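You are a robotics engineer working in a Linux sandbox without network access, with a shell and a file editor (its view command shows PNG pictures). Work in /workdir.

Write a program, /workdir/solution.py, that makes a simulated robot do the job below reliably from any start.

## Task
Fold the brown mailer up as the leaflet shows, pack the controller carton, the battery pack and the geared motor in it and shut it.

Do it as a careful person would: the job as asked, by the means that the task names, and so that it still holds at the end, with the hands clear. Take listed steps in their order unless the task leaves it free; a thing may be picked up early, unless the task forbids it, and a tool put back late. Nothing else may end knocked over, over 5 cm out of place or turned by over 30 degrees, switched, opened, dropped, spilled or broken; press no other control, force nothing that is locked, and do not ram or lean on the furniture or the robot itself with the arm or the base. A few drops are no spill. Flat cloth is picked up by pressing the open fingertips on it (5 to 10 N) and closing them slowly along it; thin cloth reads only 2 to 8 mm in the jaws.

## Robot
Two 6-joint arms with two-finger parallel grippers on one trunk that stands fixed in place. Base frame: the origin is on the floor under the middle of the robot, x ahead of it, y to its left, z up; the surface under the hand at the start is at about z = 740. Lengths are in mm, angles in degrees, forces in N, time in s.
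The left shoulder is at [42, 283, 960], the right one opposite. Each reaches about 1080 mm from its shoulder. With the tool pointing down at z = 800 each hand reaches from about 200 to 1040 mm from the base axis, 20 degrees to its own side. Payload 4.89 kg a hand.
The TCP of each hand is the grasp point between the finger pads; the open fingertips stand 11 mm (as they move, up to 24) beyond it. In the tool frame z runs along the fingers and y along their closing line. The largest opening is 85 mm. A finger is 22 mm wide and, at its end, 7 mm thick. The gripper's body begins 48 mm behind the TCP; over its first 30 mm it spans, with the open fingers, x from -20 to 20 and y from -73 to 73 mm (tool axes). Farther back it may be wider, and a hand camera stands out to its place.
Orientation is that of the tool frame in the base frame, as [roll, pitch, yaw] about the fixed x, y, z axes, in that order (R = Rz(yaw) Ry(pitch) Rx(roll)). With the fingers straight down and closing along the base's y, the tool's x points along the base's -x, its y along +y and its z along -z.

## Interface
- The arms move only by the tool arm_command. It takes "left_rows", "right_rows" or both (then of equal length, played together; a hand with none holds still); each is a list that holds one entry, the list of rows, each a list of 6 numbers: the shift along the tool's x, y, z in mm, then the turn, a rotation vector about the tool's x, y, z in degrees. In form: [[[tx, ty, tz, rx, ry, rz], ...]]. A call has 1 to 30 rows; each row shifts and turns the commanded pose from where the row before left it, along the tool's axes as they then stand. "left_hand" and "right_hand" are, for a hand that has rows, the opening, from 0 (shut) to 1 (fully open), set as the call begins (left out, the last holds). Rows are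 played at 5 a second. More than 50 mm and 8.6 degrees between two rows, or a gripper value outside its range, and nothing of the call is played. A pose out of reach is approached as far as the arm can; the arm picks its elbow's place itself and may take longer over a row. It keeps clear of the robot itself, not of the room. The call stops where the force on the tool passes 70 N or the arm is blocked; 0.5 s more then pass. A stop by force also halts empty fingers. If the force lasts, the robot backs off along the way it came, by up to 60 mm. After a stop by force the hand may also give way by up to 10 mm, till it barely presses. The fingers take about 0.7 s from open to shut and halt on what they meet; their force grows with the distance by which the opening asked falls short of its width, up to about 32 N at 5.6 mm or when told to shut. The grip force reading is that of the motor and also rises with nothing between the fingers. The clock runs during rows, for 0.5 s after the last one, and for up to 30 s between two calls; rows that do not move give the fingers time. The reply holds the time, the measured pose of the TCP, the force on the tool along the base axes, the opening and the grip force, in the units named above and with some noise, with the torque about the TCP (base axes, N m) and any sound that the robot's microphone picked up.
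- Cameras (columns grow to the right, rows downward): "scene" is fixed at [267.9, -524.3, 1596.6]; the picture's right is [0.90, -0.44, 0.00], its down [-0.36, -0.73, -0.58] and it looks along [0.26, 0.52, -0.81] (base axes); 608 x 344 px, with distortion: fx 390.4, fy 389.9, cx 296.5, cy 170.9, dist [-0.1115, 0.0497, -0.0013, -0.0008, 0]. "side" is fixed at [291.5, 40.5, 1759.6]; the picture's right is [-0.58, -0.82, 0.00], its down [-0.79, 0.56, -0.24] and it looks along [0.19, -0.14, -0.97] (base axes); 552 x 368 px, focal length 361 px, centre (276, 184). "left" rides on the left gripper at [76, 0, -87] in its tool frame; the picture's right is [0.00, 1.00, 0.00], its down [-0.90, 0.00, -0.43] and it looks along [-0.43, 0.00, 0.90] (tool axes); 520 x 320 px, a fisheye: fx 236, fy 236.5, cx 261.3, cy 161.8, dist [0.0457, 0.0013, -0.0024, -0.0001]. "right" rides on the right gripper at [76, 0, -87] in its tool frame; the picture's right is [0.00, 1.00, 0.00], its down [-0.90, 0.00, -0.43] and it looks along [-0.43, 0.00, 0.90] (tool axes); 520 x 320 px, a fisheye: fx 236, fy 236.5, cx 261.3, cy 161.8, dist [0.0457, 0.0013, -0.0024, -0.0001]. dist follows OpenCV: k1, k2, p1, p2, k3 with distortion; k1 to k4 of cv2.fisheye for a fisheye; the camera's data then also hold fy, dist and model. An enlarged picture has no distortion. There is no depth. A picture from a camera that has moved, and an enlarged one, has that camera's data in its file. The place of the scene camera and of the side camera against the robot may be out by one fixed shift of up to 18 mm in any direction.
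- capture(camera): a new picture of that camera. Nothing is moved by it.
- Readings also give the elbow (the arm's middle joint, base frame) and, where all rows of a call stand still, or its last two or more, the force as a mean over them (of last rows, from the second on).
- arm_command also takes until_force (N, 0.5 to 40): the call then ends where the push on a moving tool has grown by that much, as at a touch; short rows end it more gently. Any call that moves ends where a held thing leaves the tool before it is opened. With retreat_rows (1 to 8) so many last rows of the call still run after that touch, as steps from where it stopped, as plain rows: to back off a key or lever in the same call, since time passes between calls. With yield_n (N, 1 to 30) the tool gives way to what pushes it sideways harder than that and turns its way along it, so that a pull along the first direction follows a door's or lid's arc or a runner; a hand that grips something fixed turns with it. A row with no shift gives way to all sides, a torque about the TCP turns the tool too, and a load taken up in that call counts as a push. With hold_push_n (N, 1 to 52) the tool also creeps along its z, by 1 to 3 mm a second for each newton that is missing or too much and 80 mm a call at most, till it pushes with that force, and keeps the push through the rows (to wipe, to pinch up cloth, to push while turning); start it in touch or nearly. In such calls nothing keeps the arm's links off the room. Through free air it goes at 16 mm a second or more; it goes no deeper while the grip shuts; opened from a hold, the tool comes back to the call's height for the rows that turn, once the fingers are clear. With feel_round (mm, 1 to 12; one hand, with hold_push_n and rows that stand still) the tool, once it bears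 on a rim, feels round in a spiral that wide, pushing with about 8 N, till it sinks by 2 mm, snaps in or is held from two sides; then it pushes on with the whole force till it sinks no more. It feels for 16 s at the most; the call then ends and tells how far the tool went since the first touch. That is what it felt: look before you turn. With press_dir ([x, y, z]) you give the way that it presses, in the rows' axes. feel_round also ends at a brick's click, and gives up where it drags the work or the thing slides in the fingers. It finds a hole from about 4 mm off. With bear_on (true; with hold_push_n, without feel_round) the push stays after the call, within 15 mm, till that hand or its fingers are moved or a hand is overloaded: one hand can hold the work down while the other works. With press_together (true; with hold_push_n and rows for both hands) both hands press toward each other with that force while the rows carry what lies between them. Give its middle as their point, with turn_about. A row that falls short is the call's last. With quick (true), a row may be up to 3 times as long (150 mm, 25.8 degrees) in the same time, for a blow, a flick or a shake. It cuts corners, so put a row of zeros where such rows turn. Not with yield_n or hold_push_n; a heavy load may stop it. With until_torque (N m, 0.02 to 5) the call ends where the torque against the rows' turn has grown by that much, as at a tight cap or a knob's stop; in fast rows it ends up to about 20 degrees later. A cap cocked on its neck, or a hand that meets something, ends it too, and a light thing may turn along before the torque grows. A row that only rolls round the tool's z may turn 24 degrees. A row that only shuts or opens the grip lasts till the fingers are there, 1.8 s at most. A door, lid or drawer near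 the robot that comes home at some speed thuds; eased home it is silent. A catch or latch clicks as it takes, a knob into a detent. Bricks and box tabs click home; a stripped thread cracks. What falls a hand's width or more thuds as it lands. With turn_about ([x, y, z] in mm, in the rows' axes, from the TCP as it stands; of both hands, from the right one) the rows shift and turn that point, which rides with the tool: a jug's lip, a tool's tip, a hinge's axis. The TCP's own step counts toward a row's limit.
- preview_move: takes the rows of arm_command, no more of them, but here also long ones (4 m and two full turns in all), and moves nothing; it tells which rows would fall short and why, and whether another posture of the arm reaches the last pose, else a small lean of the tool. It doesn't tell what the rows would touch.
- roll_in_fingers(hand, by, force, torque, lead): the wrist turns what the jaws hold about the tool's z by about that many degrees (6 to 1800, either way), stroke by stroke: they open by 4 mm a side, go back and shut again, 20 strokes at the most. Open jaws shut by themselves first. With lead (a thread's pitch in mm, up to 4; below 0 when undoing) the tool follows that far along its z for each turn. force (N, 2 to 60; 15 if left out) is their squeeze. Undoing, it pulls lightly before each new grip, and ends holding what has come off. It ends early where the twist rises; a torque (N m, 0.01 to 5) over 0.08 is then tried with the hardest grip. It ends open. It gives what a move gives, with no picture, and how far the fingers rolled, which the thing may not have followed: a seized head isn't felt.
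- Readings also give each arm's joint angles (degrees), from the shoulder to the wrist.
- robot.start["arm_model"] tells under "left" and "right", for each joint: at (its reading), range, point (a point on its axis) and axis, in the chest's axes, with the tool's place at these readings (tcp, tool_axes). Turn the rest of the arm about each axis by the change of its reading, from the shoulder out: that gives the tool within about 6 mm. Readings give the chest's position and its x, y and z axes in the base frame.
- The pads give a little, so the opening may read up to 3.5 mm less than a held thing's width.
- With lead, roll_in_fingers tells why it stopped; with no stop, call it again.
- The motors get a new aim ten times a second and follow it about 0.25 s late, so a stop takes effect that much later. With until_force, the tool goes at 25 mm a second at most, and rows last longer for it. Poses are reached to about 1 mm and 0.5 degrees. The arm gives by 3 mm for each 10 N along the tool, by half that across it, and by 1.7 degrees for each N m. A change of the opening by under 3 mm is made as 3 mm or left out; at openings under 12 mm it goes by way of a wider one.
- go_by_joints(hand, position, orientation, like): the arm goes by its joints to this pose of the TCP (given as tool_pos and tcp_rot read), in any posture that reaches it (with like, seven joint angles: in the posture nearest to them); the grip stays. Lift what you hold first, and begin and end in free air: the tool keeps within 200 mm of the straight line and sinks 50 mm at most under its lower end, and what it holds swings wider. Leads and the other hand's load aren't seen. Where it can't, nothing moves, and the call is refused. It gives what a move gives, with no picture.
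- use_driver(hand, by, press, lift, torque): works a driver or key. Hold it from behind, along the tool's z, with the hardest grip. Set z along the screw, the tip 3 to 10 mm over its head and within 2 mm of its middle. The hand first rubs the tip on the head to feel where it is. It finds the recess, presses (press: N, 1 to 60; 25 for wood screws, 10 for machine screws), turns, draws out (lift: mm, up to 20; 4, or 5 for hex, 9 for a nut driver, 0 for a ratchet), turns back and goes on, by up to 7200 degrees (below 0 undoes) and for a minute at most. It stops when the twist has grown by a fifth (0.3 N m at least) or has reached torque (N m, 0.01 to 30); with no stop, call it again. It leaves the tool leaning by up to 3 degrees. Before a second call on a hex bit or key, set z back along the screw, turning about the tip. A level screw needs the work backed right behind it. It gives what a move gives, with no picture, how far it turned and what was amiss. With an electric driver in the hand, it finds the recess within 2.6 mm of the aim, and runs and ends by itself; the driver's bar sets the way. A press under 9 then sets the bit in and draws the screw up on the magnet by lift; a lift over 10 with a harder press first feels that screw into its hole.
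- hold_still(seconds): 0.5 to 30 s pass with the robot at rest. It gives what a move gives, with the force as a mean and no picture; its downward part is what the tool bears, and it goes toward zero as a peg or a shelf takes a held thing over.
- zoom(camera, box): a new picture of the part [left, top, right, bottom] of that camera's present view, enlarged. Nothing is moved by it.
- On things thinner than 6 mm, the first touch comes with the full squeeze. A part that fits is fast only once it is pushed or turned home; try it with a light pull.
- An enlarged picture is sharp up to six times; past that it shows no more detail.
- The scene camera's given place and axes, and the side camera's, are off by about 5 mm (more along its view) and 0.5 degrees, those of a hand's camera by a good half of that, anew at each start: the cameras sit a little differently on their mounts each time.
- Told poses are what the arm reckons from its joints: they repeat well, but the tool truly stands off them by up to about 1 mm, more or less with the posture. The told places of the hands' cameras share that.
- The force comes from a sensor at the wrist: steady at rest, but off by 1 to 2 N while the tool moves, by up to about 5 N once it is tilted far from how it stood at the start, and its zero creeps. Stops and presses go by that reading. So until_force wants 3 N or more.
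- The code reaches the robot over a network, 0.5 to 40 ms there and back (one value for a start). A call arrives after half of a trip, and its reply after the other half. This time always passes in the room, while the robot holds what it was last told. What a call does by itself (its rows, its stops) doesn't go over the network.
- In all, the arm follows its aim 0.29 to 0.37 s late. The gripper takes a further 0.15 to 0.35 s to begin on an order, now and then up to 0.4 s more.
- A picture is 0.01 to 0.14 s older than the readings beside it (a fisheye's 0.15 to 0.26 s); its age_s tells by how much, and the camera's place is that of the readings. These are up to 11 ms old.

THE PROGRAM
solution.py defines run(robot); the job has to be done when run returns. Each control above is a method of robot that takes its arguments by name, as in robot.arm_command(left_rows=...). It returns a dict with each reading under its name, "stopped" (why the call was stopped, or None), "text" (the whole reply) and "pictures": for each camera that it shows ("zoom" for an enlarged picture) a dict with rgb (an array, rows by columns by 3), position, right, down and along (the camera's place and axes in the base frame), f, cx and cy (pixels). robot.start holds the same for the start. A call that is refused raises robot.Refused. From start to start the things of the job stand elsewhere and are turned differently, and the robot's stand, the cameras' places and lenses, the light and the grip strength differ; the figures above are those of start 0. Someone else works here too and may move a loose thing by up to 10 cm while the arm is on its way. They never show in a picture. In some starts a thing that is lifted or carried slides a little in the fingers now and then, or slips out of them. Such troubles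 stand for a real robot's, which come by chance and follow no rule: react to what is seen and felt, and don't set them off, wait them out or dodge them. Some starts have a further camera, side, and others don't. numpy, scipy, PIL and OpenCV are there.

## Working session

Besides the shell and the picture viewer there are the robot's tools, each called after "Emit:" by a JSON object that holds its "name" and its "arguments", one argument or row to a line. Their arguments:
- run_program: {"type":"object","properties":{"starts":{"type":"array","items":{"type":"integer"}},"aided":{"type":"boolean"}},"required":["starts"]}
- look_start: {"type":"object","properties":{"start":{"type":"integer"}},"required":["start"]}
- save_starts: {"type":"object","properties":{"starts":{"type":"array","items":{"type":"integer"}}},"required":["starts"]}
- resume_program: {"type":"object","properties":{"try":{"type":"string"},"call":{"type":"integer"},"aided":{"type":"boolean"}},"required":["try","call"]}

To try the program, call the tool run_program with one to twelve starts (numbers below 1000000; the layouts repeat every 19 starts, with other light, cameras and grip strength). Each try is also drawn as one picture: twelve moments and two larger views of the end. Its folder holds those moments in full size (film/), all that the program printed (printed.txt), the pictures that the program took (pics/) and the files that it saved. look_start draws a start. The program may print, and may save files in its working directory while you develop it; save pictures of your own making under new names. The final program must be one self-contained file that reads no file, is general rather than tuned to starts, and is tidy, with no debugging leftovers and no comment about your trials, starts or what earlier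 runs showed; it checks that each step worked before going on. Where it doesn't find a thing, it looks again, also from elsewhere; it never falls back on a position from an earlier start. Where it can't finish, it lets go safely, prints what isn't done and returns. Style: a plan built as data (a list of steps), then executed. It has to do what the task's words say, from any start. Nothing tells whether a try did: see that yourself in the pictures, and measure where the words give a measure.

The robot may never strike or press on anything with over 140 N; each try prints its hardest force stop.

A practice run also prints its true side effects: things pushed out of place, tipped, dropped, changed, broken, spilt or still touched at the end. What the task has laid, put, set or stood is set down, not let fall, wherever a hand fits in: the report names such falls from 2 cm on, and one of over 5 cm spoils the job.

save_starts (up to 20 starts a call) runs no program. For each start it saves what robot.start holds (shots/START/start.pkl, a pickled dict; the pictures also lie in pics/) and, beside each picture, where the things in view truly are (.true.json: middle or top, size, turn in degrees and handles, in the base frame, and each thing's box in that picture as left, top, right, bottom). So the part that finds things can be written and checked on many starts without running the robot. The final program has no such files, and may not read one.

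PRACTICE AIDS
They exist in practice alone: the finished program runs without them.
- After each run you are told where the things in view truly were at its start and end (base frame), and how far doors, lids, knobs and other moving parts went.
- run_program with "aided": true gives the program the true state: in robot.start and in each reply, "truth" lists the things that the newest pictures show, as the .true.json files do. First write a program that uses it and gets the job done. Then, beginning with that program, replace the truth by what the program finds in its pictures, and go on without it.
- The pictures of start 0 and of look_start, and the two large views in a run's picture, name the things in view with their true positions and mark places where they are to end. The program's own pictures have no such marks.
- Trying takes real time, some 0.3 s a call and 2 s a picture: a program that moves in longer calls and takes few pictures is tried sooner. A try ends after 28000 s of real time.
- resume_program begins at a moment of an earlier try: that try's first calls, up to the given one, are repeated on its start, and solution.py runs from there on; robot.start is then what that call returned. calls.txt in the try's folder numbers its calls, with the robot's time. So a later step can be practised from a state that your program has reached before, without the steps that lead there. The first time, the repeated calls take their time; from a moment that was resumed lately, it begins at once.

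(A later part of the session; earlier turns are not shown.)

```bash
cd /workdir && cat src/c_steps.py
```

```text
# ---------------------------------------------------------------- front and back wall

def pinch(hand, what, thickness=CARD):
    hand.grip(0)
    expect(abs(hand.width - thickness) < 0.3 * thickness + 1.2, f"the {what} is not in the jaws")


def front_grip(z, y=45, x=-59):
    return tip((x, y, z), tool(-90, 0, 12))


def take_front_wall(hand, y=45):
    hand.go(front_grip(170, y + 50, -66), front_grip(95, y + 18, -66), grip=44)
    hand.go(front_grip(30, y + 4, -64), front_grip(9, y), mm=20)
    pinch(hand, "front wall")


def leave_front_wall(hand, y=45):
    hand.go(front_grip(8, y), mm=5)
    hand.go(*[front_grip(8, y)] * 3, front_grip(95, y + 18, -63), grip=36)


def lift_flap(hand, crease, out, length, y):
    """Raise a flat flap by the friction of a fingertip on its edge. Returns the felt error in X."""
    edge = (11 * out, 0, TIP)

    def at(r, z):
        return tip((crease + out * r, y, z), tool(-4, -2 * out), edge)

    for _ in range(3):
        hand.go(at(length + 6, 70), grip=0)
        hand.go(at(length + 6, 6), mm=25)
        hand.go(at(length + 4, -1), mm=4)
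        idle, r = hand.force[0], length - 2
        for _ in range(5):
            hand.go(at(r, -1), mm=2)
            push = out * (hand.force[0] - idle)
            if push > 11:
                break
            r -= min(3.5, (13 - push) / 2.5)
        error = out * (apply(hand.pose, edge)[0] - crease) - length
        arc = [(r - error + slack) * np.array(cs(angle)) for angle, slack in ((24, 1), (46, 0.5), (62, 0))]
        hand.go(at(r - 0.4, 7), mm=1.5)
        hand.go(*[at(error + dx, dz - 1) for dx, dz in arc])
        lifted = out * (hand.force[0] - idle) > 2.2
        hand.go(at(32, length + 6), at(length + 4, length + 4))
        if lifted:
            break
    return out * error


def fold_front_wall(job, _):
    """One hand holds the floor down; the other lifts the wall and bends it past upright, as it springs back."""
    hand = job.hand_at_front()
    if hand.other.distance(hand.other.world(pose([35, 200, 0]))) < 330:
        hand = hand.other
    holder, y = hand.other, -28

    def on_floor(z, y=30, x=35):
        return tip((x, y, z), tool(-90, 0, 35), (11, 0, TIP))

    holder.go(on_floor(170, 120), on_floor(60), grip=0)
    holder.go(on_floor(8), mm=20)
    depth = -6 if job.attempt % 2 else -14
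    holder.go(on_floor(depth), on_floor(depth, x=32), mm=4)
    expect(holder.force[2] > 10, "the floor is not under the finger")
    hand.go(tip((-130, 40, 170), tool(-4)))
    error = lift_flap(hand, -59, -1, 64.5, y) if job.folds["front wall"] < 18 else 0

    def at(x, z):
        return tip((x + error, y, z), tool(-4), (-11, 0, TIP))

    def arc(angle):
        return at(-59 - 45 * cs(angle)[0], 2.5 + 45 * cs(angle)[1])

    hand.go(at(-128, 70), at(-126, 8), at(-116, 12), at(-105, 26), at(-88, 38), at(-72, 43), at(-57, 45),
            *map(arc, (110, 125, 135, 141)))
    job.rig.wait(5)
    hand.go(arc(115), at(-80, 48), at(-100, 90), at(-100, 150))
    holder.go(on_floor(3), on_floor(20), on_floor(170, 120))


def fold_back_wall(job, _):
    """Lift the far end of the blank by the tuck flap and swing it over the back wall's crease."""
    holder, y = job.hand_at_front(), 30
    hand = holder.other
    take_front_wall(holder, y)
    holder.go(front_grip(-1, y), mm=4)
    hand.go(tip((230, 40, 170), tool(-4)))
    if job.folds["tuck flap"] < 18:
        lift_flap(hand, 238.6, 1, 58, -y)

    def scoop(x, z):
        return tip((x, -y, z), tool(-90), finger(1, 64))

    def swing(wall, lid, lean=0):
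        x, z = 65 * np.array(cs(wall)) + 114.6 * np.array(cs(wall + lid))
        return tip((59 + x, -y, 1.4 + z), tool(-90, -lean), (0, 0, TIP + 3.1))

    def on_flap(dy, z):
        return tip((-15, 146 + dy, z), tool(-90, 0, 35), (11, 0, tip_length(50)))

    hand.go(scoop(298, 70))
    hand.go(scoop(298, 40), scoop(298, 7), grip=64, mm=20)
    hand.go(scoop(289, 9), scoop(281, 18), scoop(270, 26), scoop(262, 22))
    hand.go(raised(swing(0, 0), 3), grip=30, mm=6)
    hand.go(swing(0, 0), grip=0)
    pinch(hand, "tuck flap")
    leave_front_wall(holder, y)
    holder.go(on_flap(20, 93), on_flap(5, 33), on_flap(0, 8), grip=50, mm=25)
    holder.go(on_flap(0, -8), mm=4)
    hand.go(swing(0, 12), *[swing(wall, 25) for wall in range(0, 91, 10)])
    hand.go(*[swing(*at) for at in ((100, 25, 8), (110, 25, 16), (120, 22, 24), (128, 20, 30), (134, 18, 33), (139, 17, 35))])
    job.rig.wait(5)
    hand.go(*[swing(*at) for at in ((128, 18, 28), (118, 14, 20), (108, 10, 12), (98, 6, 5), (88, 3), (84, 0))])
    hand.grip(40)
    job.rig.move({hand: [raised(swing(84, 0), 110)], holder: [on_flap(0, 3), on_flap(30, 60)]}, {})


def slide_mailer(job, place):
    """Take the mailer by its front wall and slide it to one of the chosen places."""
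    hand = job.hand_at_front()
    take_front_wall(hand)
    job.rig.frame = job.places[place]
    hand.go(front_grip(9), mm=20)
    expect(hand.width > CARD / 2, "the front wall has slipped out")
    leave_front_wall(hand)


# ---------------------------------------------------------------- ears and side walls

EAR_SWEEPS = (
    (tool(0, -12, 45), ((102, 141), (88, 139), (54, 134), (32, 120), (24, 97), (28.5, 78), (38, 60))),
    (tool(0, 10, 25), ((-92, 130), (-76, 130), (-52, 132), (-31, 122), (-19, 100), (-18.4, 80), (-27.7, 62))))


def fold_ears(job, hand):
    """Sweep the back ear and the front ear of one side in, while the other hand holds the front wall."""
    take_front_wall(hand.other)
    hand.other.go(front_grip(-1), mm=4)
    for lean, sweep in EAR_SWEEPS:
        path = [tip((x, y, 26), lean) for x, y in sweep]
        hand.go(pose([0, 60, 80]) @ path[0], pose([0, 25, 8]) @ path[0], path[0], grip=0)
        hand.go(*path[1:], mm=16)
        job.rig.wait(4)
        hand.go(*path[-2:2:-1], pose([0, 30, 20]) @ path[3], pose([0, 70, 80]) @ path[3], mm=20)
    leave_front_wall(hand.other)


def upper(y, z, lean):
    """The open hand beside the mailer, placed by the tip of its inner, upper finger."""
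    return tip((0, y, z), tool(0, -4, lean), finger(-1, 55))


def lower(y, z, lean=0, width=55):
    return tip((0, y, z), tool(0, -4, lean), finger(1, width))


RAISE_SIDE = [upper(173, 88, 40), upper(153, 100, 42), upper(131, 109, 44),
              upper(111, 112, 46), upper(92, 112, 48), upper(66, 102, 50)]


def get_under_side(job, hand, hold):
    """The other hand rolls the mailer, so that the side flap leaves the table and a finger fits under it."""
    def rolled(*angles):
        return [hinge(np.array([0, 94.0, 0]), X, -angle) @ hold for angle in angles]

    hand.go(upper(232, 130, 28), upper(232, 88, 28), grip=55)
    hand.other.go(*rolled(0, 7, 14, 20))
    hand.go(upper(215, 88, 30), upper(203, 100, 33), mm=10)
    job.rig.move({hand.other: rolled(15, 10, 5, 0),
                  hand: [upper(195, 103, 35), upper(189, 101, 37), upper(181, 95, 38), RAISE_SIDE[0]]}, {})
    hand.other.go(raised(hold, -9), mm=4)


def crease_side(job, hand):
    """Stand a side flap up once, so that it stays off the table when it has sprung back."""
    take_front_wall(hand.other)
    get_under_side(job, hand, front_grip(9))
    hand.go(*RAISE_SIDE[1:5])
    job.rig.wait(2)
    hand.go(*RAISE_SIDE[3::-1], upper(200, 80, 36), upper(220, 150, 25))
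    leave_front_wall(hand.other)


def wrap_side(job, hand):
    """Raise the side flap and roll it over the ears."""
    hand.go(*RAISE_SIDE[1:])
    expect(np.linalg.norm(hand.other.force[:2]) < 14 and hand.width < 60, "the side flap does not rise freely")
    hand.go(*[lower(95.4, 50, lean) for lean in (46, 40, 33, 26, 19, 12, 6, 0)])
    for width, z in ((44, 38), (32, 26), (26, 17)):
        hand.go(*[lower(95.2, z, 0, width)] * 2, grip=width)
    squeeze_side(job, hand)


def squeeze_side(job, hand):
    """Squeeze the side wall double and draw its tabs down into the slots."""
    def at(z):
        return lower(94.6, z, 0, 9.5)

    clicks = job.rig.clicks
    # The inner wall has to rise a little while its tabs slide over the floor.
    for z in (16, 20, 22, 24, 20, 26, 22, 28):
        hand.go(*[at(z)] * 6, grip=0)
        if hand.width < 11:
            break
    expect(6 < hand.width < 11, "the side wall does not close over the ears")
    top = hand.pose
    for depth in (15, 19, 22):
        hand.go(raised(at(0), apply(top, MID)[2] - 1 - depth), mm=5)
        if job.rig.clicks > clicks:
            job.latched.add(hand)
        if hand in job.latched or hand.pose[2, 3] < top[2, 3] - 4:
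            break
    hand.relax()
    hand.grip(30)
    hand.go(at(92))


def press_tabs_home(job, hand):
    """Press on the side wall. It stands 3 mm too high while its tabs rest on the floor."""
    def at(z):
        return tip((0, 88, z), tool(0, -4))

    hand.go(tip((-20, 130, 190), tool(-30, -4)))
    if job.attempt or hand not in job.latched:
        hand.go(lower(105, 100, 0, 36), grip=36)
        hand.go(lower(105, 38, 0, 36), lower(100, 25, 0, 36), mm=20)
        squeeze_side(job, hand)
    hand.go(at(100), at(90), at(90), at(75), grip=0)
    hand.go(at(56), mm=3)
    height = apply(hand.pose, MID)[2]
    hand.go(at(70), at(100))
    expect(64 < height < 68.5 + 0.3 * job.attempt, "the side wall's tabs are not in their slots")


def lean_lid_back(job, hand):
    """Bend the lid back, out of the way of the hands."""
    def at(angle):
        return tip((46 + 100 * cs(angle)[1], -15, 66 + 100 * cs(angle)[0]), tool(0, -10, 30))

    hand.go(tip((-15, 90, 180), tool(-30, -10, 20)), at(-30), grip=0)
    hand.go(*map(at, (-15, 0, 15, 30, 42, 52)))
    job.rig.wait(2)
    hand.go(*map(at, (35, 15, -5, -25)))


def lock_first_side(job, hand):
    """The other hand holds front and back wall upright by their far ears while this side is wrapped."""
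    holder = hand.other

    def ear_tips(z):
        return tip((0, 90.5, z), tool(0, -3), (0, 0, TIP - 15))

    def on_ears(x, z, width):
        return tip((x, 90, z), tool(-90), finger(0, width))

    def on_floor(z, y=0):
        return tip((-18, y, z), tool(-44, 3, 27.5), (11, 7, TIP))

    holder.go(tip((-30, 130, 190), tool(-45, -7)), ear_tips(110), grip=30)
    hand.go(on_ears(-25, 180, 76), on_ears(-20, 140, 76), on_ears(0, 100, 76), on_ears(4, 74, 76), grip=76)
    hand.go(on_ears(4, 63, 76), mm=4)
    hand.go(*[on_ears(2, 60, 54)] * 2, grip=54)
    hand.go(*[on_ears(0, 53, 36)] * 2, grip=36)
    holder.go(ear_tips(35), mm=25)
    pinch(holder, "pair of ears", 1.5 * CARD)
    hand.go(on_ears(0, 75, 36), on_ears(-25, 140, 36))
    holder.go(ear_tips(19), mm=4)
    lean_lid_back(job, hand)

    # The walls now lean in. Pulling the ears up by a few millimetres opens them for the inner wall.
    hand.go(on_floor(110, 45), on_floor(40, 12), on_floor(10), mm=25)
    hand.go(on_floor(-21), mm=4)
    holder.relax()
    bottom = holder.pose[2, 3]
    for _ in range(12):
        missing = bottom + 6.3 - holder.pose[2, 3]
        if missing < 0.3:
            break
        holder.go(raised(holder.local(holder.aim), min(4, 1.2 * missing)), mm=4)
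    holder.go(raised(holder.pose, -1), mm=4)
    hand.go(on_floor(10), on_floor(40, 12), on_floor(110, 45), tip((-10, 200, 170), tool(0, -4, 25)), mm=25)

    hand.go(upper(240, 120, 36), upper(235, 66, 42), grip=55)
    hand.go(upper(196, 58, 42), upper(182, 72, 41), RAISE_SIDE[0], mm=15)
    wrap_side(job, hand)
    holder.grip(30)
    holder.go(ear_tips(125))


def lock_second_side(job, hand):
    """The other hand holds the mailer by its locked side while this side is wrapped."""
    holder = hand.other

    def on_wall(z):
        return tip((0, 90, z), tool(0, -4))

    holder.go(tip((-20, 130, 190), tool(-30, -4)), on_wall(100), on_wall(70), on_wall(32), grip=36)
    pinch(holder, "locked side wall", 9.5)
    get_under_side(job, hand, on_wall(32))
    wrap_side(job, hand)
    holder.relax()
    holder.grip(36)
    holder.go(on_wall(110))


# ---------------------------------------------------------------- the parts

CLOSEST = 270                               # how near the wrist can come to the arm's first axis at table height


def over(hand, frame, z, width):
    return hand.beside(frame, tip((0, 0, z), tool(), finger(0, width)))


def grasp_frame(hand, place):
    """A part's frame, leaned about the closing line as far as it takes to keep the wrist off the shoulder."""
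    frames = [place @ pose([0, 0, 0.15 * abs(lean)], rot(Y, lean)) for lean in (0, 10, -10, 20, -20, 30, -30)]
    return max(frames, key=lambda frame: min(CLOSEST, hand.distance(frame @ pose(260 * Z))))


def round_the_lid(p, z, width):
    """Waypoints from a point on the table to the side of the mailer, clear of its lid and wings."""
    y = math.copysign(max(240, abs(p[1])), p[1])
    return [tip((x, y, z), tool(), finger(0, width)) for x in (p[0], -10)] if p[0] > 20 and abs(p[1]) > 60 else []


def draw_clear(job, hand, part):
    """Pinch a part with the jaws parallel to the side wall, and draw it away from the mailer."""
    x, y, yaw = flat(hand.local(job.parts[part]))
    size = part.length if abs(yaw) < 45 else part.width
    R = rot(Z, (yaw + 45) % 90 - 45) @ tool(-90, 0, 20)

    def at(y, z):
        return tip((x, y, z), R, finger(0, size))

    y = max(y, 112 if abs(x) < 110 else 0)
    hand.go(at(y + 40, 150), at(y + 20, 72), at(y, 36), grip=85)
    hand.go(at(y, 8), mm=5, until_force=8)
    hand.grip(0, 5)
    hand.go(at(220, 11), mm=15, carrying=True)
    hand.grip(85)
    hand.go(at(250, 150))
    job.parts[part] = hand.world(pose([x, 220, 0], rot(Z, yaw)))


def approach(job, part):
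    """Bring a hand above a part, until a look shows it there with room for the fingers, or in the mailer."""
    for _ in range(5):
        hand = job.hand_for(part)
        aimed = grasp_frame(hand, job.parts[part])
        hand.go(over(hand, aimed, 270, 85), over(hand, aimed, 135, 85), grip=85)
        missing = job.spot([part], job.look(hand))
        below = not missing and np.linalg.norm((job.parts[part] - aimed)[:2, 3]) < 30
        if not below:
            hand.go(over(hand, aimed, 270, 85))
            job.find_parts(missing)
            hand = job.hand_for(part)
        if job.is_crowded(part):
            draw_clear(job, hand, part)
        elif below or job.is_packed(part):
            return hand
    raise Trouble(f"the {part.name} is not below the hand")


def pick(job, hand, part):
    """Take a part across its short side."""
    def at(z):
        return over(hand, grasp_frame(hand, job.parts[part]), z, part.width)

    hand.go(at(90), at(32), grip=min(85, part.width + 34))
    hand.go(at(5), mm=5, until_force=8)
    expect(hand.pose[2, 3] < tip_length(part.width) + 9, f"a finger has come down on the {part.name}")
    hand.grip(0, 5)
    expect(abs(hand.width - part.width) < 4.5, f"the {part.name} is not in the jaws")
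    job.carried = hand, part
    carry(job, at(35))


def carry(job, *path):
    hand, part = job.carried
    for target in path:
        hand.go(target, carrying=True)
        expect(hand.width > part.width - 6, f"the {part.name} has slipped out")


def set_down(job):
    """Lower the carried part until it touches, and let go of it."""
    hand, part = job.carried
    hand.go(raised(hand.pose, tip_length(part.width) + 2 - hand.pose[2, 3]), mm=3, until_force=5)
    hand.grip(part.width + 9, 3)
    job.carried = None
    hand.go(raised(hand.pose, 30))


def lay_aside(job, hand, part):
    """Move a part, turned as it is, to a free spot beside the workplace."""
    spot = job.free_spot(part)
    there = spot @ inv(job.parts[part]) @ grasp_frame(hand, job.parts[part])
    pick(job, hand, part)
    carry(job, over(hand, there, 35, part.width), over(hand, there, 12, part.width))
    set_down(job)
    job.parts[part] = spot
    hand.go(raised(hand.pose, 200))


def make_room(job, _):
    """Lay aside the parts that the mailer would meet on its way to the workplace."""
    for part in PARTS:
        if job.in_the_way(job.parts[part]):
            lay_aside(job, approach(job, part), part)
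            job.stand_back()


def drag_to_berth(job, hand, part):
    """Press a fingertip on a part that has slipped into the mailer, and draw it to its berth."""
    def at(point, z):
        return tip((*point, z), tool(-90))

    here = hand.local(job.parts[part])[:2, 3]
    start = np.clip(here, (-12, -62), (12, 62))
    end = start + (4, hand.side * part.berth) - here
    hand.go(at(start, 150), at(start, 72), grip=0)
    hand.go(at(start, 14), mm=4, until_force=6)
    hand.go(at(end, apply(hand.pose, MID)[2] - 3), mm=6)
    hand.go(at(end, 150))


def put_in(job, hand, part):
    """Set a part down near the middle, where the gripper has room, and push it over to its berth."""
    def at(y, z, width=part.width):
        return tip((4, y, z), tool(), finger(0, width))

    pick(job, hand, part)
    start, y, berth = hand.pose[:3, 3], hand.side * part.y, hand.side * part.berth
    if abs(start[1]) > 100:
        side = math.copysign(165, start[1])
        carry(job, *round_the_lid(start, 35, part.width), at(side, 35), at(side, 92))
    else:
        carry(job, raised(hand.pose, 57))
    carry(job, at(y, 92), at(y, 36))
    set_down(job)
    if berth != y:
        away = math.copysign(1, y)
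        behind, pushed = y - away * (part.width / 2 + 18), berth - away * (part.width / 2 + 12.5)
        hand.go(*[at(behind, 35, 0)] * 4, at(behind, 9, 0), grip=0)
        hand.go(at(pushed, 9, 0), mm=6)
        hand.go(at(pushed - 8 * away, 12, 0), at(behind, 60, 0))


def pack(job, part):
    """Bring a part to its berth, from the table or from where it has slipped to, and see that it is in."""
    hand = approach(job, part)
    if hand.distance(job.parts[part]) < CLOSEST:
        lay_aside(job, hand, part)
        hand = approach(job, part)
    if job.is_packed(part):
        drag_to_berth(job, hand, part)
    else:
        put_in(job, hand, part)
    above = tip((4, hand.side * part.y, 135), tool(), finger(0, 85))
    hand.go(above)
    hand.grip(85)
    missing = job.spot([part], job.look(hand))
    hand.go(raised(above, 125))
    job.find_parts(missing)
    expect(job.is_packed(part), f"the {part.name} is not in the mailer")


def check_contents(job, _):
    """Look into the mailer, and fetch whatever is not in it."""
    job.find_parts(PARTS, job.look())
    for part in PARTS:
        if not job.is_packed(part):
            pack(job, part)


# ---------------------------------------------------------------- wings, tuck flap and lid

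NOSE = np.array([(x, side * y, z) for x in (-11, 11) for side in (-1, 1) for y, z in ((7, 0), (12.5, -8))])


def on_lid(opening, along, y=0, inward=0):
    """A point of the lid, which stands open by that angle."""
    c, s = cs(opening)
    return np.array([60.3 - along * c - inward * s, y, 66.4 + along * s - inward * c])


def lid_grip(opening, along=104.6, bend=0):
    """The pose that pinches the lid's end or, farther along, the bent tuck flap."""
    beyond = max(0, along - 114.6)
    p = on_lid(opening, along - beyond + beyond * cs(bend)[0], 40, beyond * cs(bend)[1])
    return tip(p, tool(-90, opening - 90 - bend))


def take_lid(job, hand):
    opening = job.lid_opening
    hand.go(pose([0, 100, 0]) @ lid_grip(opening, 120), grip=80)
    hand.go(lid_grip(opening, 120), lid_grip(opening), mm=25)
    pinch(hand, "lid")
    return opening


def fold_wing(job, hand):
    """The other hand holds the lid upright while this one bends the wing in."""
    holder = hand.other

    def on_wing(angle, gap=0, higher=0):
        c, s = cs(angle)
        normal = on_lid(88, 0, s, -c) - on_lid(88, 0)
        R = tool(0, np.interp(angle, [0, 60, 150], [12, 5, -16]), 28)
        reach = gap + 1.4 - (NOSE @ R.T @ normal).min()
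        return tip(on_lid(88, 76 + higher, 82 + 38 * c, 38 * s) + reach * normal, R)

    opening = take_lid(job, holder)
    holder.go(*map(lid_grip, np.linspace(opening, 88, 5)), lid_grip(88, 101))
    hand.go(tip((60, 240, 200), tool(0, 5, 28)), on_wing(0, 22, 70), on_wing(0, 22), grip=0)
    hand.go(*map(on_wing, (*range(0, 136, 15), 146, 155)))
    job.rig.wait(4)
    hand.go(*map(on_wing, (140, 120, 100, 85, 70)), on_wing(70, 50, 20), tip((0, 240, 200), tool(0, 0, 20)))
    holder.go(*map(lid_grip, np.linspace(88, 108, 4)))
    holder.go(*[lid_grip(108)] * 3, lid_grip(108, 135), pose([0, 100, 0]) @ lid_grip(108, 135), grip=60)


def on_rim(z, dy=0):
    return tip((-25, 88.5 + dy, z), tool(-90, 0, 20), (-11, 0, TIP))


def hold_rim(hand):
    hand.go(on_rim(150, 30), on_rim(78), grip=0)
    hand.go(on_rim(60), mm=4)
    expect(hand.force[2] > 10, "the side wall is not under the finger")


def leave_rim(hand):
    hand.go(on_rim(75), on_rim(150, 30))


def fold_tuck_flap(job, hand):
    """Pinch the flap and bend it over, while the other hand holds the mailer down by its rim."""
    opening = take_lid(job, hand)
    hand.go(*map(lid_grip, np.linspace(opening, 103, 3)))
    hold_rim(hand.other)
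    hand.go(*[lid_grip(103)] * 3, lid_grip(103, 134), grip=16)
    pinch(hand, "tuck flap")
    hand.go(*[lid_grip(103 + 30 * k, 134, 105 * k) for k in np.linspace(0, 1, 10)])
    hand.go(*[lid_grip(110 + 23 * k, 134, 52 + 53 * k) for k in np.linspace(1, 0, 5)])
    hand.go(*[lid_grip(110, 134, 52)] * 3, lid_grip(110, 200, 52), grip=30)
    leave_rim(hand.other)


LID_PUSHES = [(105, 20, 20), *((opening, 25, 20) for opening in (95, 85, 76, 70, 65)), (58, 26, 23), (52, 28, 26), (46, 30, 28)]
FLAP_STEERS = [(46, 62, 36, 36), (46, 80, 40, 33), (45, 97, 40, 31), *((opening, 112, 40, 30) for opening in (43, 34, 28, 23))]


def shut_lid(job, hand):
    """One finger pushes the lid down while the other steers the tuck flap in behind the front wall."""
    def heel(opening, from_end, lean, width, gap=0):
        return tip(on_lid(opening, 114.6 - from_end, 15, -1.4 - gap), tool(-90, lean), finger(1, width))

    def straddle(opening, bend, from_end, down_flap):
        c, s = cs(bend)
        back = on_lid(opening, 114.6 - from_end, 15, -1.4)
        front = on_lid(opening, 114.6 + down_flap * c + 1.4 * s, 15, down_flap * s - 1.4 * c)
        width = np.linalg.norm(back - front)
        lean = math.degrees(math.atan2(front[2] - back[2], back[0] - front[0]))
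        hand.go(*[tip((back + front) / 2, tool(-90, lean), finger(0, width))] * 2, grip=width)
        expect(np.linalg.norm(hand.force) < 15, "the lid jams")

    hold_rim(hand.other)
    start = max(job.lid_opening, 60)
    hand.go(raised(heel(start, 15, 12, 85, 20), 100), heel(start, 15, 20, 85, 20), grip=85)
    if job.lid_opening > 22:
        hand.go(*[heel(*push, 85) for push in LID_PUSHES if push[0] < start])
        hand.go(*[heel(46, 30, 28, 64)] * 2, grip=64)
        for stage in FLAP_STEERS:
            straddle(*stage)
    hand.go(*[heel(22, 40, -12, 60)] * 2, grip=60)
    for opening, lean in ((14, -6), (7, 0)):
        hand.go(heel(opening, 36, lean, 60))
        expect(np.linalg.norm(hand.force) < 15, "the lid jams")
    hand.go(heel(-3, 36, 4, 60), mm=4)
    job.rig.wait(3)
    hand.go(raised(hand.pose, 80))
    leave_rim(hand.other)
```

```bash
cd /workdir && cat src/d_job.py; cat dev/shim_drop.py dev/x.py dev/shim_log.py dev/shim_eyes.py dev/ed.py
```

```text
# ---------------------------------------------------------------- the job

LOOKOUT = tip((0, 160, 310), tool(-90, 0, 22))
ABOVE = pose([20, 165, 350], tool())
HIGH = pose([0, 190, 470], tool(0, 4))
ATTEMPTS = 5


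class Job:
    """What is known of the mailer and the parts, and the looks that keep it up to date."""

    def __init__(self, robot):
        self.rig = Rig(robot)
        self.state = np.zeros(31)
        self.expected = dict.fromkeys(FOLDS, (0, 15))
        self.places = {}
        self.parts = {}
        self.latched = set()
        self.carried = None
        self.attempt = 0

    @property
    def mailer(self):
        return on_table(*self.state[PLACE])

    @property
    def folds(self):
        return dict(zip(FOLDS, self.state[ANGLES]))

    @property
    def lid_opening(self):
        return 180 - self.folds["back wall"] - self.folds["lid"]

    def choose_places(self):
        """Where to slide the mailer: first clear of what stands behind it, then where both hands reach all round."""
        x, y, yaw = flat(self.mailer)
        table_front = apply(self.mailer, [(-121, 112, 0), (-121, -112, 0), (-54, 227, 0), (-54, -227, 0)])[:, 0].min()
        x, y = x - np.clip((x - 330) / 4, 30, 80), np.clip(0.8 * y, -75, 75)
        work_x = max(np.clip(x, 440, 540), table_front + 55)
        leeway = np.clip(1.1 * (610 - work_x), 20, 90)
        self.places = {"drawn back": on_table(x, y, np.clip(yaw, -18, 18)),
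                       "between the hands": on_table(work_x, np.clip(y, -leeway, leeway), 0)}

    def in_the_way(self, place):
        """Whether a part that lies there would touch the mailer, or be awkward to reach behind it."""
        found, drawn, work = map(flat, (self.mailer, *self.places.values()))
        for start, end, length in ((found, drawn, 340), (drawn, work, 290)):
            for share in np.linspace(0.1, 1, 10):
                x, y, _ = apply(inv(on_table(*start + share * (end - start))), place[:3, 3])
                if -110 < x < 110 and abs(y) < 270 or 0 < x < length and abs(y) < 185:
                    return True
        return False

    def free_spot(self, part):
        here = self.parts[part][:3, 3]
        side = np.sign(apply(inv(self.mailer), here)[1])
        x, y, _ = flat(self.places["between the hands"])
        spots = [on_table(x + dx, y + side * dy, flat(self.parts[part])[2])
                 for dx in (-40, 20, 80, 140, 200) for dy in (290, 340, 390, 440)]
        spots = [spot for spot in spots
                 if not self.in_the_way(spot) and abs((spot - self.mailer)[1, 3]) < 520
                 and all(np.linalg.norm((spot - at)[:2, 3]) > 110 for other, at in self.parts.items() if other != part)]
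        expect(spots, f"there is no room for the {part.name}")
        return min(spots, key=lambda spot: np.linalg.norm(spot[:3, 3] - here))

    def hand_at_front(self):
        """The hand that the front wall is turned to."""
        _, y, yaw = flat(self.mailer)
        return self.rig.hands["right" if yaw + 0.05 * y > 0 else "left"]

    def hand_for(self, part):
        return self.rig.hands["left" if (self.parts[part] - self.mailer)[1, 3] > 0 else "right"]

    def is_packed(self, part):
        x, y, _ = apply(inv(self.mailer), self.parts[part][:3, 3])
        return abs(x) < 50 and abs(y) < 75

    def is_crowded(self, part):
        """Whether the open hand would meet the standing walls or the lid on its way down to a part outside them."""
        knuckles = apply(inv(self.mailer) @ self.parts[part], [-76 * Y, 0 * Y, 76 * Y])
        return (self.folds["left wall top"] > 45 and not self.is_packed(part)
                and any(-80 < x < 150 and abs(y) < (110 if x < 60 else 135) for x, y, _ in knuckles))

    @property
    def station(self):
        x, y, _ = flat(self.rig.frame)
        return on_table(np.clip(x, 430, 640), np.clip(y, -100, 100), 0)

    def stand_back(self, stance=LOOKOUT, station=None, grip=0):
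        hands, station = self.rig.hands.values(), self.station if station is None else station
        self.rig.move({hand: [hand.beside(station, stance)] * 3 for hand in hands}, dict.fromkeys(hands, grip))

    def look(self, *hands):
        self.rig.wait(0.5)
        names = [hand.name for hand in hands] or self.rig.hands
        return [View(name, self.rig.robot.capture(camera=name)["pictures"][name]) for name in names]

    def look_from(self, stance, station=None):
        self.stand_back(stance, station)
        return self.look()

    def survey(self):
        """Find the flat blank, and learn from it how the two cameras sit on their mounts."""
        for x in (430, 620, 520, 430):
            views = self.look_from(HIGH, on_table(x, 0, 0))
            self.state, agreement = settle_on_card(views, search_table(views, self.state), np.zeros(16), MOUNT_SPREAD)
            if agreement > 0.6:
                self.rig.frame = self.mailer
                views += self.look_from(ABOVE) + self.look_from(LOOKOUT)
                guess = np.r_[self.state[PLACE], np.zeros(28)]
                self.state, agreement = fit_edges(views, self.state, guess, np.r_[30, 30, 15, np.zeros(16), MOUNT_SPREAD])
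                if agreement > 0.85:
                    self.rig.frame = self.mailer
                    self.choose_places()
                    return self.find_parts(PARTS, views[:2])
            self.state[:] = 0
        raise Trouble("the flat mailer is not to be found")

    def see_mailer(self, wanted):
        """Find the mailer with the wanted folds made, half made or not made."""
        before, _ = np.array([self.expected[fold] for fold in FOLDS]).T
        after, slack = np.array([wanted.get(fold, self.expected[fold]) for fold in FOLDS]).T
        for attempt, shift in enumerate(((0, 0, 0), (0, 0, 0), (-40, 0, 50), (0, 0, 0))):
            views, fits = self.look_from(pose(shift) @ LOOKOUT), []
            for share in (1, 0.5, 0) if wanted else (1,):
                guess = np.r_[flat(self.rig.frame), before + share * (after - before), self.state[19:]]
                spread = np.where((share < 1) & (abs(after - before) > 5), 10, slack / 3 + 3 * (attempt > 1))
                state, agreement = settle_on_card(views, search_table(views, guess) if attempt % 2 else guess, spread)
                fits.append((overlap(views, state) + 30 * (share == 1), agreement, state))
            _, agreement, state = max(fits, key=lambda fit: fit[0])
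            if agreement > 0.7:
                self.state = state
                self.rig.frame = self.mailer
                return
        raise Trouble("the mailer is not to be made out")

    def spot(self, parts, views):
        """Note where these parts are in the pictures. Returns those that are not in them."""
        def doubt(sighting):
            part, frame, misfit = sighting
            return misfit + min(0.5, np.linalg.norm((frame - self.parts.get(part, frame))[:2, 3]) / 600)

        seen = [sighting for view in views for sighting in sightings(view, self.state[MOUNT[view.name]])]
        best = {part: frame for part, frame, _ in sorted(seen, key=doubt, reverse=True) if part in parts}
        self.parts.update(best)
        return [part for part in parts if part not in best]

    def find_parts(self, parts, views=()):
        x, y, _ = flat(self.station)
        missing = self.spot(parts, views)
        for dx, dy in ((50, 0), (-20, 110), (-20, -110), (130, 0)):
            if missing:
                missing = self.spot(missing, self.look_from(HIGH, on_table(x + dx, y / 2 + dy, 0)))
        self.stand_back()
        expect(not missing, "not to be found: " + ", ".join(part.name for part in missing))

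    def let_go(self):
        """Put down or release whatever is held, and draw both hands back along their fingers."""
        for hand in [*self.rig.hands.values()] * 2:
            with suppress(Trouble, self.rig.robot.Refused):
                if hand.pose[2, 3] < 270:
                    hand.relax()
                    if self.carried and self.carried[0] is hand and hand.width > self.carried[1].width - 6:
                        set_down(self)
                    if 1.5 < hand.width < 20:
                        hand.grip(hand.width + 22)
                    back = hand.pose @ pose([0, 0, -70])
                    hand.go(back, mm=25)
                    hand.go(back, back, raised(back, max(0, 280 - back[2, 3])), grip=85, mm=25)
        self.carried = None
        with suppress(Trouble, self.rig.robot.Refused):
            self.stand_back(grip=85)

    def faults(self, step):
        """What the last look shows to be amiss after a step."""
        faults = [f"the {fold} stands at {self.folds[fold]:.0f} degrees"
                  for fold, (angle, slack) in step.folds.items() if abs(self.folds[fold] - angle) > slack + 3]
        if step.subject in self.places and max(abs(flat(inv(self.places[step.subject]) @ self.mailer)) / (25, 25, 8)) > 1:
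            faults.append("the mailer has not arrived")
        return faults

    def carry_out(self, step):
        """Try a step until it is seen to be done. Folds count as made when they stand, whatever happened on the way."""
        for self.attempt in range(ATTEMPTS):
            troubles = []
            try:
                step.action(self, self.rig.hands.get(step.subject, step.subject))
            except (Trouble, self.rig.robot.Refused) as trouble:
                troubles.append(trouble)
                self.let_go()
            self.see_mailer(step.folds)
            faults = self.faults(step)
            for complaint in troubles + faults:
                print(f"{step.name}: {complaint}")
            if not faults and (step.folds or not troubles):
                self.expected.update(step.folds)
                return
        raise Trouble(f"{ATTEMPTS} attempts have failed")


def ears(side, slack):
    return {f"{side} front ear": (87, slack), f"{side} back ear": (87, slack)}


def locked(side, walls, slack):
    return {f"{side} outer wall": (89.5, 3), f"{side} wall top": (92.5, 3), f"{side} inner wall": (86.5, 3),
            "front wall": (walls, slack), "back wall": (walls, slack), **ears(side, 3)}


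# Each step names the folds that it leaves behind: their angle, and by how much they may be off.
Step = namedtuple("Step", "name action subject folds")
PLAN = [
    Step("fold the front wall up", fold_front_wall, None, {"front wall": (79, 18)}),
    Step("clear the way", make_room, None, {}),
    Step("draw the mailer back", slide_mailer, "drawn back", {}),
    Step("fold the back wall up", fold_back_wall, None, {"back wall": (73, 15), "lid": (12, 24)}),
    Step("slide the mailer between the hands", slide_mailer, "between the hands", {}),
    Step("fold the right ears in", fold_ears, "right", ears("right", 27)),
    Step("fold the left ears in", fold_ears, "left", ears("left", 27)),
    Step("crease the left side", crease_side, "left", {"left outer wall": (42, 15)}),
    Step("lock the left side wall", lock_first_side, "left", {**locked("left", 87, 6), "lid": (-28, 30)}),
    Step("press the left tabs home", press_tabs_home, "left", {}),
    Step("lock the right side wall", lock_second_side, "right", locked("right", 89, 3)),
    Step("press the right tabs home", press_tabs_home, "right", {}),
    Step("pack the controller carton", pack, CARTON, {}),
    Step("pack the battery pack", pack, BATTERY, {}),
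    Step("pack the geared motor", pack, MOTOR, {}),
    Step("check the contents", check_contents, None, {}),
    Step("fold the left wing in", fold_wing, "left", {"left lid wing": (88, 21), "lid": (-17, 30)}),
    Step("fold the right wing in", fold_wing, "right", {"right lid wing": (88, 21)}),
    Step("fold the tuck flap", fold_tuck_flap, "left", {"tuck flap": (51, 18)}),
    Step("shut the lid", shut_lid, "left", {"lid": (91, 6), "tuck flap": (88, 15), "back wall": (91, 3)}),
]


def run(robot):
    job, remaining = Job(robot), list(PLAN)
    try:
        job.survey()
        while remaining:
            job.carry_out(remaining[0])
            remaining.pop(0)
        print("The mailer is packed and shut.")
    except Exception as trouble:
        job.let_go()
        print(f"Stopped: {trouble}. Not done: {', '.join(step.name for step in remaining)}.")


def _resume(robot, done="press the right tabs home"):
    job = Job(robot); rig = job.rig; _truth(robot.start)
    for step in PLAN:
        job.expected.update(step.folds)
        if step.name == done: break
    job.look(rig.hands["right"])
    rig.frame = _frame(); job.state[:3] = flat(rig.frame); job.state[ANGLES] = [job.expected[f][0] for f in FOLDS]
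    job.expected["lid"] = (-28, 30)
    job.places = {"drawn back": rig.frame, "between the hands": rig.frame}
    job.find_parts(PARTS)
    return job

def _where(part):
    t = _T[part.name]; F = on_table(*t["centre"][:2], t["yaw"]); return F, t

def _drop(job, part, y, z=92):
    hand = approach(job, part)
    def at(y, z): return tip((4, y, z), tool(), finger(0, part.width))
    pick(job, hand, part)
    carry(job, *round_the_lid(hand.pose[:3, 3], 35, part.width), at(165, 35), at(165, z), at(y, z))
    hand.grip(part.width + 12, 6); job.carried = None
    job.let_go(); job.see_mailer({}); job.rig.robot.capture(camera="scene")
    F, t = _where(part); print("DROP", part.name, y, "->", flat(inv(job.mailer) @ F).round(), t["centre"][2], "tilt", t["tilt"], t["foot_top_z"])

def _trial(robot, ys):
    job = _resume(robot)
    try:
        for step in PLAN[12:]:
            if step.action is pack:
                for k in range(2):
                    try: _drop(job, step.subject, ys[PARTS.index(step.subject)]); break
                    except Trouble as t: print("DROP TROUBLE", t); job.let_go()
            job.carry_out(step)
            if step.action is pack:
                F, t = _where(step.subject); print("   packed", flat(inv(job.mailer) @ F).round(), t["tilt"], t["foot_top_z"])
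        print("DONE", _brief(job.folds))
    except Trouble as t: print("GAVE UP", t)


def run(robot): _trial(robot, (52, 62, 45))


# ======================= dev: logging
import sys, pickle, time as _time
np.set_printoptions(precision=1, suppress=True, linewidth=200)
_log = open("log.txt", "w"); _T = {}; _looks = []
def log(*a): print(*a, file=_log, flush=True)
def _truth(r):
    T = {t["name"].replace("brown mailer ", ""): t for t in r.get("truth", [])}
    if T:
        _T.update(T); ex = _frame()[:3, 0] if "brown mailer" in _T else X
        def slope(names, sg):
            v = [np.array(T[n]["axis"]) for n in names if n in T]; v = [x * np.sign(x[2]) for x in v if abs(x[2]) > .2]
            return float(np.mean([math.degrees(math.atan2(x[2], sg * x @ ex)) for x in v])) if v else None
        for w, sg in (("back", 1), ("front", -1)):
            b = slope([f"left {w} ear", f"right {w} ear"], sg)
            if b is not None and w + " wall" not in T: _T[w + " wall"] = {"now": b}
        b = slope(["left lid wing", "right lid wing"], 1)
        if b is not None and "lid" not in T and "back wall" in _T: _T["lid"] = {"now": b - _T["back wall"]["now"]}
    return T
def _frame():
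    m = _T["brown mailer"]; return on_table(*m["centre"][:2], (m["yaw"] + 90 + 90) % 180 - 90)
def _angles(): return {n: t["now"] for n, t in _T.items() if "now" in t}
def _brief(a): return " ".join(f"{''.join(w[0] for w in n.split())}={v:.0f}" for n, v in sorted(a.items()) if abs(v) >= 2)
_play = Rig.play
def _logged(self, paths, grips, options):
    _play(self, paths, grips, options); r = self.reply; T = _truth(r); f = sys._getframe(1)
    while f.f_code.co_name in ("move", "go", "grip", "relax", "pinch", "carry"): f = f.f_back
    self.n = getattr(self, "n", 0) + 1; o = f"{r['time']:.0f} {f.f_code.co_name}:{f.f_lineno}"
    for h in self.hands.values():
        if h in paths or np.linalg.norm(h.force) > 6:
            p = apply(h.pose, (0, 0, tip_length(h.width))); e = (h.pose - h.local(h.aim))[:3, 3]
            o += " %s(%.0f,%.0f,%.0f)" % (h.name[0].upper() if h in paths else h.name[0], *p) + (" e%.0f,%.0f,%.0f" % tuple(e) if np.abs(e).max() > 1.5 else "")
            o += (" F%.0f,%.0f,%.0f" % tuple(h.force) if np.abs(h.force).max() > 3 else "") + f" w{h.width:.1f}"
    if T and "brown mailer" in _T:
        a = {n: v for n, v in _angles().items() if abs(v - _logged.last.get(n, 0)) >= 2}; _logged.last.update(a)
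        o += " | " + " ".join(f"{''.join(w[0] for w in n.split())}={v:.0f}" for n, v in sorted(a.items()))
        d = flat(inv(self.frame) @ _frame())
        if np.abs(d).max() > 1.6 or _T["brown mailer"]["tilt"] > 1: o += " @%.0f,%.0f,%.0f t%d" % (*d, _T["brown mailer"]["tilt"])
    extra = [x[:400 if "reach" in x else 90] for x in r["text"].split("\n") if "reach" in x or not x.startswith(("left", "right", "chest", "time", "stops so"))]
    log(o, *extra)
_logged.last = {}
Rig.play = _logged
_carry_out = Job.carry_out
def _co(self, step):
    log("==", step.name); return _carry_out(self, step)
Job.carry_out = _co
_print = print
def print(*a, **k):
    _print(*a, **k)
    if not k: log("!!", *a)
def _keep(tag, pics, job, **more):
    _looks.append(dict(tag=tag, truth=dict(_T), pics=[dict(p, rgb=cv2.imencode(".png", p["rgb"])[1]) for p in pics], **more))
    pickle.dump(_looks, open("looks.pkl", "wb"))


# ======================= dev: log what the eyes see
import time as _t
_look = Job.look
def _lk(self, *hands):
    cap = self.rig.robot.capture; pics = []
    class R:
        def capture(s, camera):
            r = cap(camera=camera); _truth(r); pics.append(dict(r["pictures"][camera], name=camera)); return r
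        def __getattr__(s, k): return getattr(real, k)
    real = self.rig.robot; self.rig.robot = R()
    try: v = _look(self, *hands)
    finally: self.rig.robot = real
    f = sys._getframe(1)
    while f.f_code.co_name == "look_from": f = f.f_back
    _keep(f.f_code.co_name, pics, self, state=self.state.copy(), expected=dict(self.expected), wanted=f.f_locals.get("wanted"), frame=self.rig.frame); return v
Job.look = _lk
def _after(name):
    real = getattr(Job, name)
    def f(self, *a):
        out = real(self, *a); o = f"   seen {flat(self.mailer)} {_brief(self.folds)}"
        if "brown mailer" in _T:
            A = _angles(); o += f" ERR {flat(inv(_frame()) @ self.mailer)} " + _brief({n: v - A[n] for n, v in self.folds.items() if n in A and abs(v - A[n]) > 4})
        log(o, *([self.state[19:], {p.name[0]: flat(F) for p, F in self.parts.items()}] if name == "survey" else [])); return out
    setattr(Job, name, f)
_after("see_mailer"); _after("survey")
_spot = Job.spot
def _sp(self, parts, views):
    out = _spot(self, parts, views)
    for part in parts if views and sys._getframe(2).f_code.co_name != "survey" else []:
        if part in out: log("   part", part.name, "MISSING"); continue
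        F = self.parts[part]; t = _T.get(part.name)
        log("   part", part.name, flat(inv(self.mailer) @ F).round(), *(["ERR", flat(inv(on_table(*t["centre"][:2], (t["yaw"] + 90) % 180 - 90)) @ F).round(), t["centre"][2], t["tilt"]] if t else []))
    return out
Job.spot = _sp
def sub(f,a,b):
    s=open(f).read(); assert s.count(a)==1,(f,a,s.count(a)); open(f,'w').write(s.replace(a,b))
def between(f,a,b,new):
    s=open(f).read(); i=s.index(a); j=s.index(b,i); open(f,'w').write(s[:i]+new+s[j:])
a='/workdir/src/a_core.py'; b='/workdir/src/b_eyes.py'; c='/workdir/src/c_steps.py'; d='/workdir/src/d_job.py'
```

```bash
cd /workdir && ls runs | tail -12; for r in runs/075* runs/076* runs/077*; do echo "#### $r"; cat $r/printed.txt; grep -n -A3 -B3 "drag_to_berth" $r/log.txt | cut -c1-200 | head -70; done
```

```text
072_start427002
072_start52310
072_start555121
072_start640077
072_start777310
072_start902345
072_start90417
073_start90417
074_start90417
075_start90417
076_start90417
077_start90417
#### runs/075_start90417
DROP controller carton 150 -> [   7. -152.   -1.] 749.0 tilt 0 [740.0, 758.0]
   freed [   7. -212.   -2.] 0
DROP battery pack 150 -> [  7. 147. -33.] 749.0 tilt 0 [740.0, 758.0]
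   freed [  7. 212. -34.] 0
DROP geared motor 150 -> [  1. 151.   0.] 749.0 tilt 0 [740.0, 759.0]
   freed [ -1. 213.   2.] 0
DROP controller carton 125 -> [   4. -126.   -0.] 749.0 tilt 0 [740.0, 758.0]
   freed [   4. -213.    1.] 0
DROP battery pack 125 -> [  4. 124.  -2.] 749.0 tilt 0 [740.0, 758.0]
   TROUBLE the battery pack is not below the hand
   TROUBLE the battery pack is not below the hand
   TROUBLE the battery pack is not below the hand
DROP geared motor 125 -> [  2. 125.   4.] 767.0 tilt 0 [758.0, 777.0]
   freed [  8. 210.   8.] 0
   TROUBLE the geared motor is not in the jaws
   freed [-43. 284.   4.] 0
DROP controller carton 108 -> [   2. -106.   -1.] 835.0 tilt 0 [826.0, 844.0]
   TROUBLE the controller carton is not below the hand
   TROUBLE the controller carton is not below the hand
   TROUBLE the controller carton is not below the hand
DROP battery pack 108 -> [ 10. 207.   7.] 749.0 tilt 0 [740.0, 758.0]
   freed [ 10. 207.   7.] 0
DROP geared motor 108 -> [-20. 300.  -1.] 749.0 tilt 0 [740.0, 759.0]
   freed [-20. 300.  -1.] 0
   DROP TROUBLE the controller carton is not below the hand
DROP battery pack 101 -> [  9. 207.   8.] 749.0 tilt 0 [740.0, 758.0]
   freed [  9. 207.   8.] 0
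DROP geared motor 101 -> [-18. 310.  -2.] 749.0 tilt 0 [740.0, 759.0]
   freed [-18. 310.  -2.] 0
#### runs/076_start90417
DROP controller carton 108 -> [   5. -108.   -0.] 836.0 tilt 0 [826.0, 845.0]
pack the controller carton: not to be found: controller carton
pack the controller carton: not to be found: controller carton
pack the controller carton: not to be found: controller carton
pack the controller carton: not to be found: controller carton
pack the controller carton: not to be found: controller carton
GAVE UP 5 attempts have failed
#### runs/077_start90417
DROP controller carton 52 -> [  7. -53.  -0.] 752.0 tilt 0 [743.0, 761.0]
pack the controller carton: the controller carton is not in the mailer
   packed [  6. -60.   0.] 0 [743.0, 761.0]
DROP battery pack 62 -> [ 3. 62. -1.] 752.0 tilt 0 [743.0, 761.0]
   packed [ 4. 51. -1.] 0 [743.0, 761.0]
DROP geared motor 45 -> [ 3. 54.  3.] 770.0 tilt 0 [761.0, 780.0]
   packed [ 4. 20.  1.] 45 [738.0, 777.0]
DONE bw=91 fw=88 lbe=87 lfe=87 liw=86 llw=88 low=89 lwt=92 l=91 rbe=87 rfe=87 riw=86 rlw=88 row=89 rwt=92 tf=88
33-   part controller carton [  7. -16.   2.] ERR [-0. 37.  2.] 752.0 0
34-522 approach:831 R(7,220,270) w85.3 |  @3,-2,-0 t0
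35-525 stand_back:1153 L(-5,159,310) w0.0 R(5,159,310) w0.0 |  @3,-2,-0 t0
36:528 drag_to_berth:898 R(7,16,72) w0.0 |  @3,-2,-0 t0
37:531 drag_to_berth:899 R(7,16,12) w0.0 |  @3,-2,-0 t0
38:533 drag_to_berth:900 R(5,48,9) w0.0 |  @1,-25,2 t0
39:535 drag_to_berth:901 R(4,47,149) w0.0 |  @1,-25,2 t0
40-538 pack:937 R(4,15,121) w0.0 |  @1,-25,2 t0
41-540 pack:938 R(4,15,134) w85.3 |  @1,-25,2 t0
42-   part controller carton [  7. -82.   2.] ERR [2. 1. 0.] 752.0 0
--
48-!! pack the controller carton: the controller carton is not in the mailer
49-556 approach:827 R(9,59,135) w85.3 |  @3,-1,0 t0
50-   part controller carton [  8. -58.   0.] ERR [2. 2. 0.] 752.0 0
51:560 drag_to_berth:898 R(8,58,71) w0.0 |  @3,-1,0 t0
52:564 drag_to_berth:899 R(9,58,20) e1,0,6 w0.0 |  @3,-1,0 t0 stopped in row 15 (right hand): the force on the tool changed by as much as was asked; the
53:565 drag_to_berth:900 R(3,49,20) e-1,1,3 F-1,4,9 w0.0 |  @3,1,0 t0
54:567 drag_to_berth:901 R(3,48,150) w0.0 |  @3,1,0 t0
55-570 pack:937 R(4,16,122) w0.0 |  @3,1,0 t0
56-572 pack:938 R(4,16,135) w85.3 |  @3,1,0 t0
57-   part controller carton [  8. -56.   0.] ERR [1. 2. 0.] 752.0 0
--
86-624 stand_back:1153 L(46,242,446) w0.0 R(50,138,445) w0.0 |  @3,-1,0 t0
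87-   part battery pack [ 2. 66.  0.] ERR [-1.  4.  1.] 752.0 0
88-629 stand_back:1153 L(-1,161,310) w0.0 R(1,159,310) w0.0 |  @3,-1,0 t0
89:631 drag_to_berth:898 L(3,61,72) w0.0 |  @3,-1,0 t0
90:635 drag_to_berth:899 L(4,62,21) e2,-0,7 w0.0 |  @3,-1,0 t0 stopped in row 15 (left hand): the force on the tool changed by as much as was asked; the 
91:636 drag_to_berth:900 L(4,50,21) e0,0,3 F1,4,9 w0.0 |  @3,-1,0 t0
92:637 drag_to_berth:901 L(4,49,150) w0.0 |  @3,-1,0 t0
93-640 pack:937 L(4,24,123) w0.0 |  @3,-1,0 t0
94-643 pack:938 L(4,24,136) w85.3 |  @3,-1,0 t0
95-   part battery pack [ 6. 50.  0.] ERR [ 2. -1.  1.] 752.0 0
--
122-692 stand_back:1153 L(47,242,446) w0.0 R(50,138,445) w0.0 |  @3,-1,0 t0
123-   part geared motor [ 2. 65.  0.] ERR [-0. 11. -3.] 770.0 0
124-697 stand_back:1153 L(-1,162,310) w0.0 R(1,159,310) w0.0 |  @3,-1,0 t0
125:699 drag_to_berth:898 L(1,62,72) w0.0 |  @3,-1,0 t0
126:701 drag_to_berth:899 L(2,61,40) e1,-1,26 w0.0 |  @3,-1,0 t0 stopped in row 11 (left hand): the force on the tool changed by as much as was asked; the 
127:704 drag_to_berth:900 L(4,4,36) w0.0 |  @3,-1,0 t0
128:705 drag_to_berth:901 L(3,5,150) w0.0 |  @3,-1,0 t0
129-708 pack:937 L(4,8,122) w0.0 |  @3,-1,0 t0
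130-711 pack:938 L(3,8,135) w84.8 |  @3,-1,0 t0
131-   part geared motor [ 9. 16.  0.] ERR [ 5. -4. -1.] 758.0 45
```

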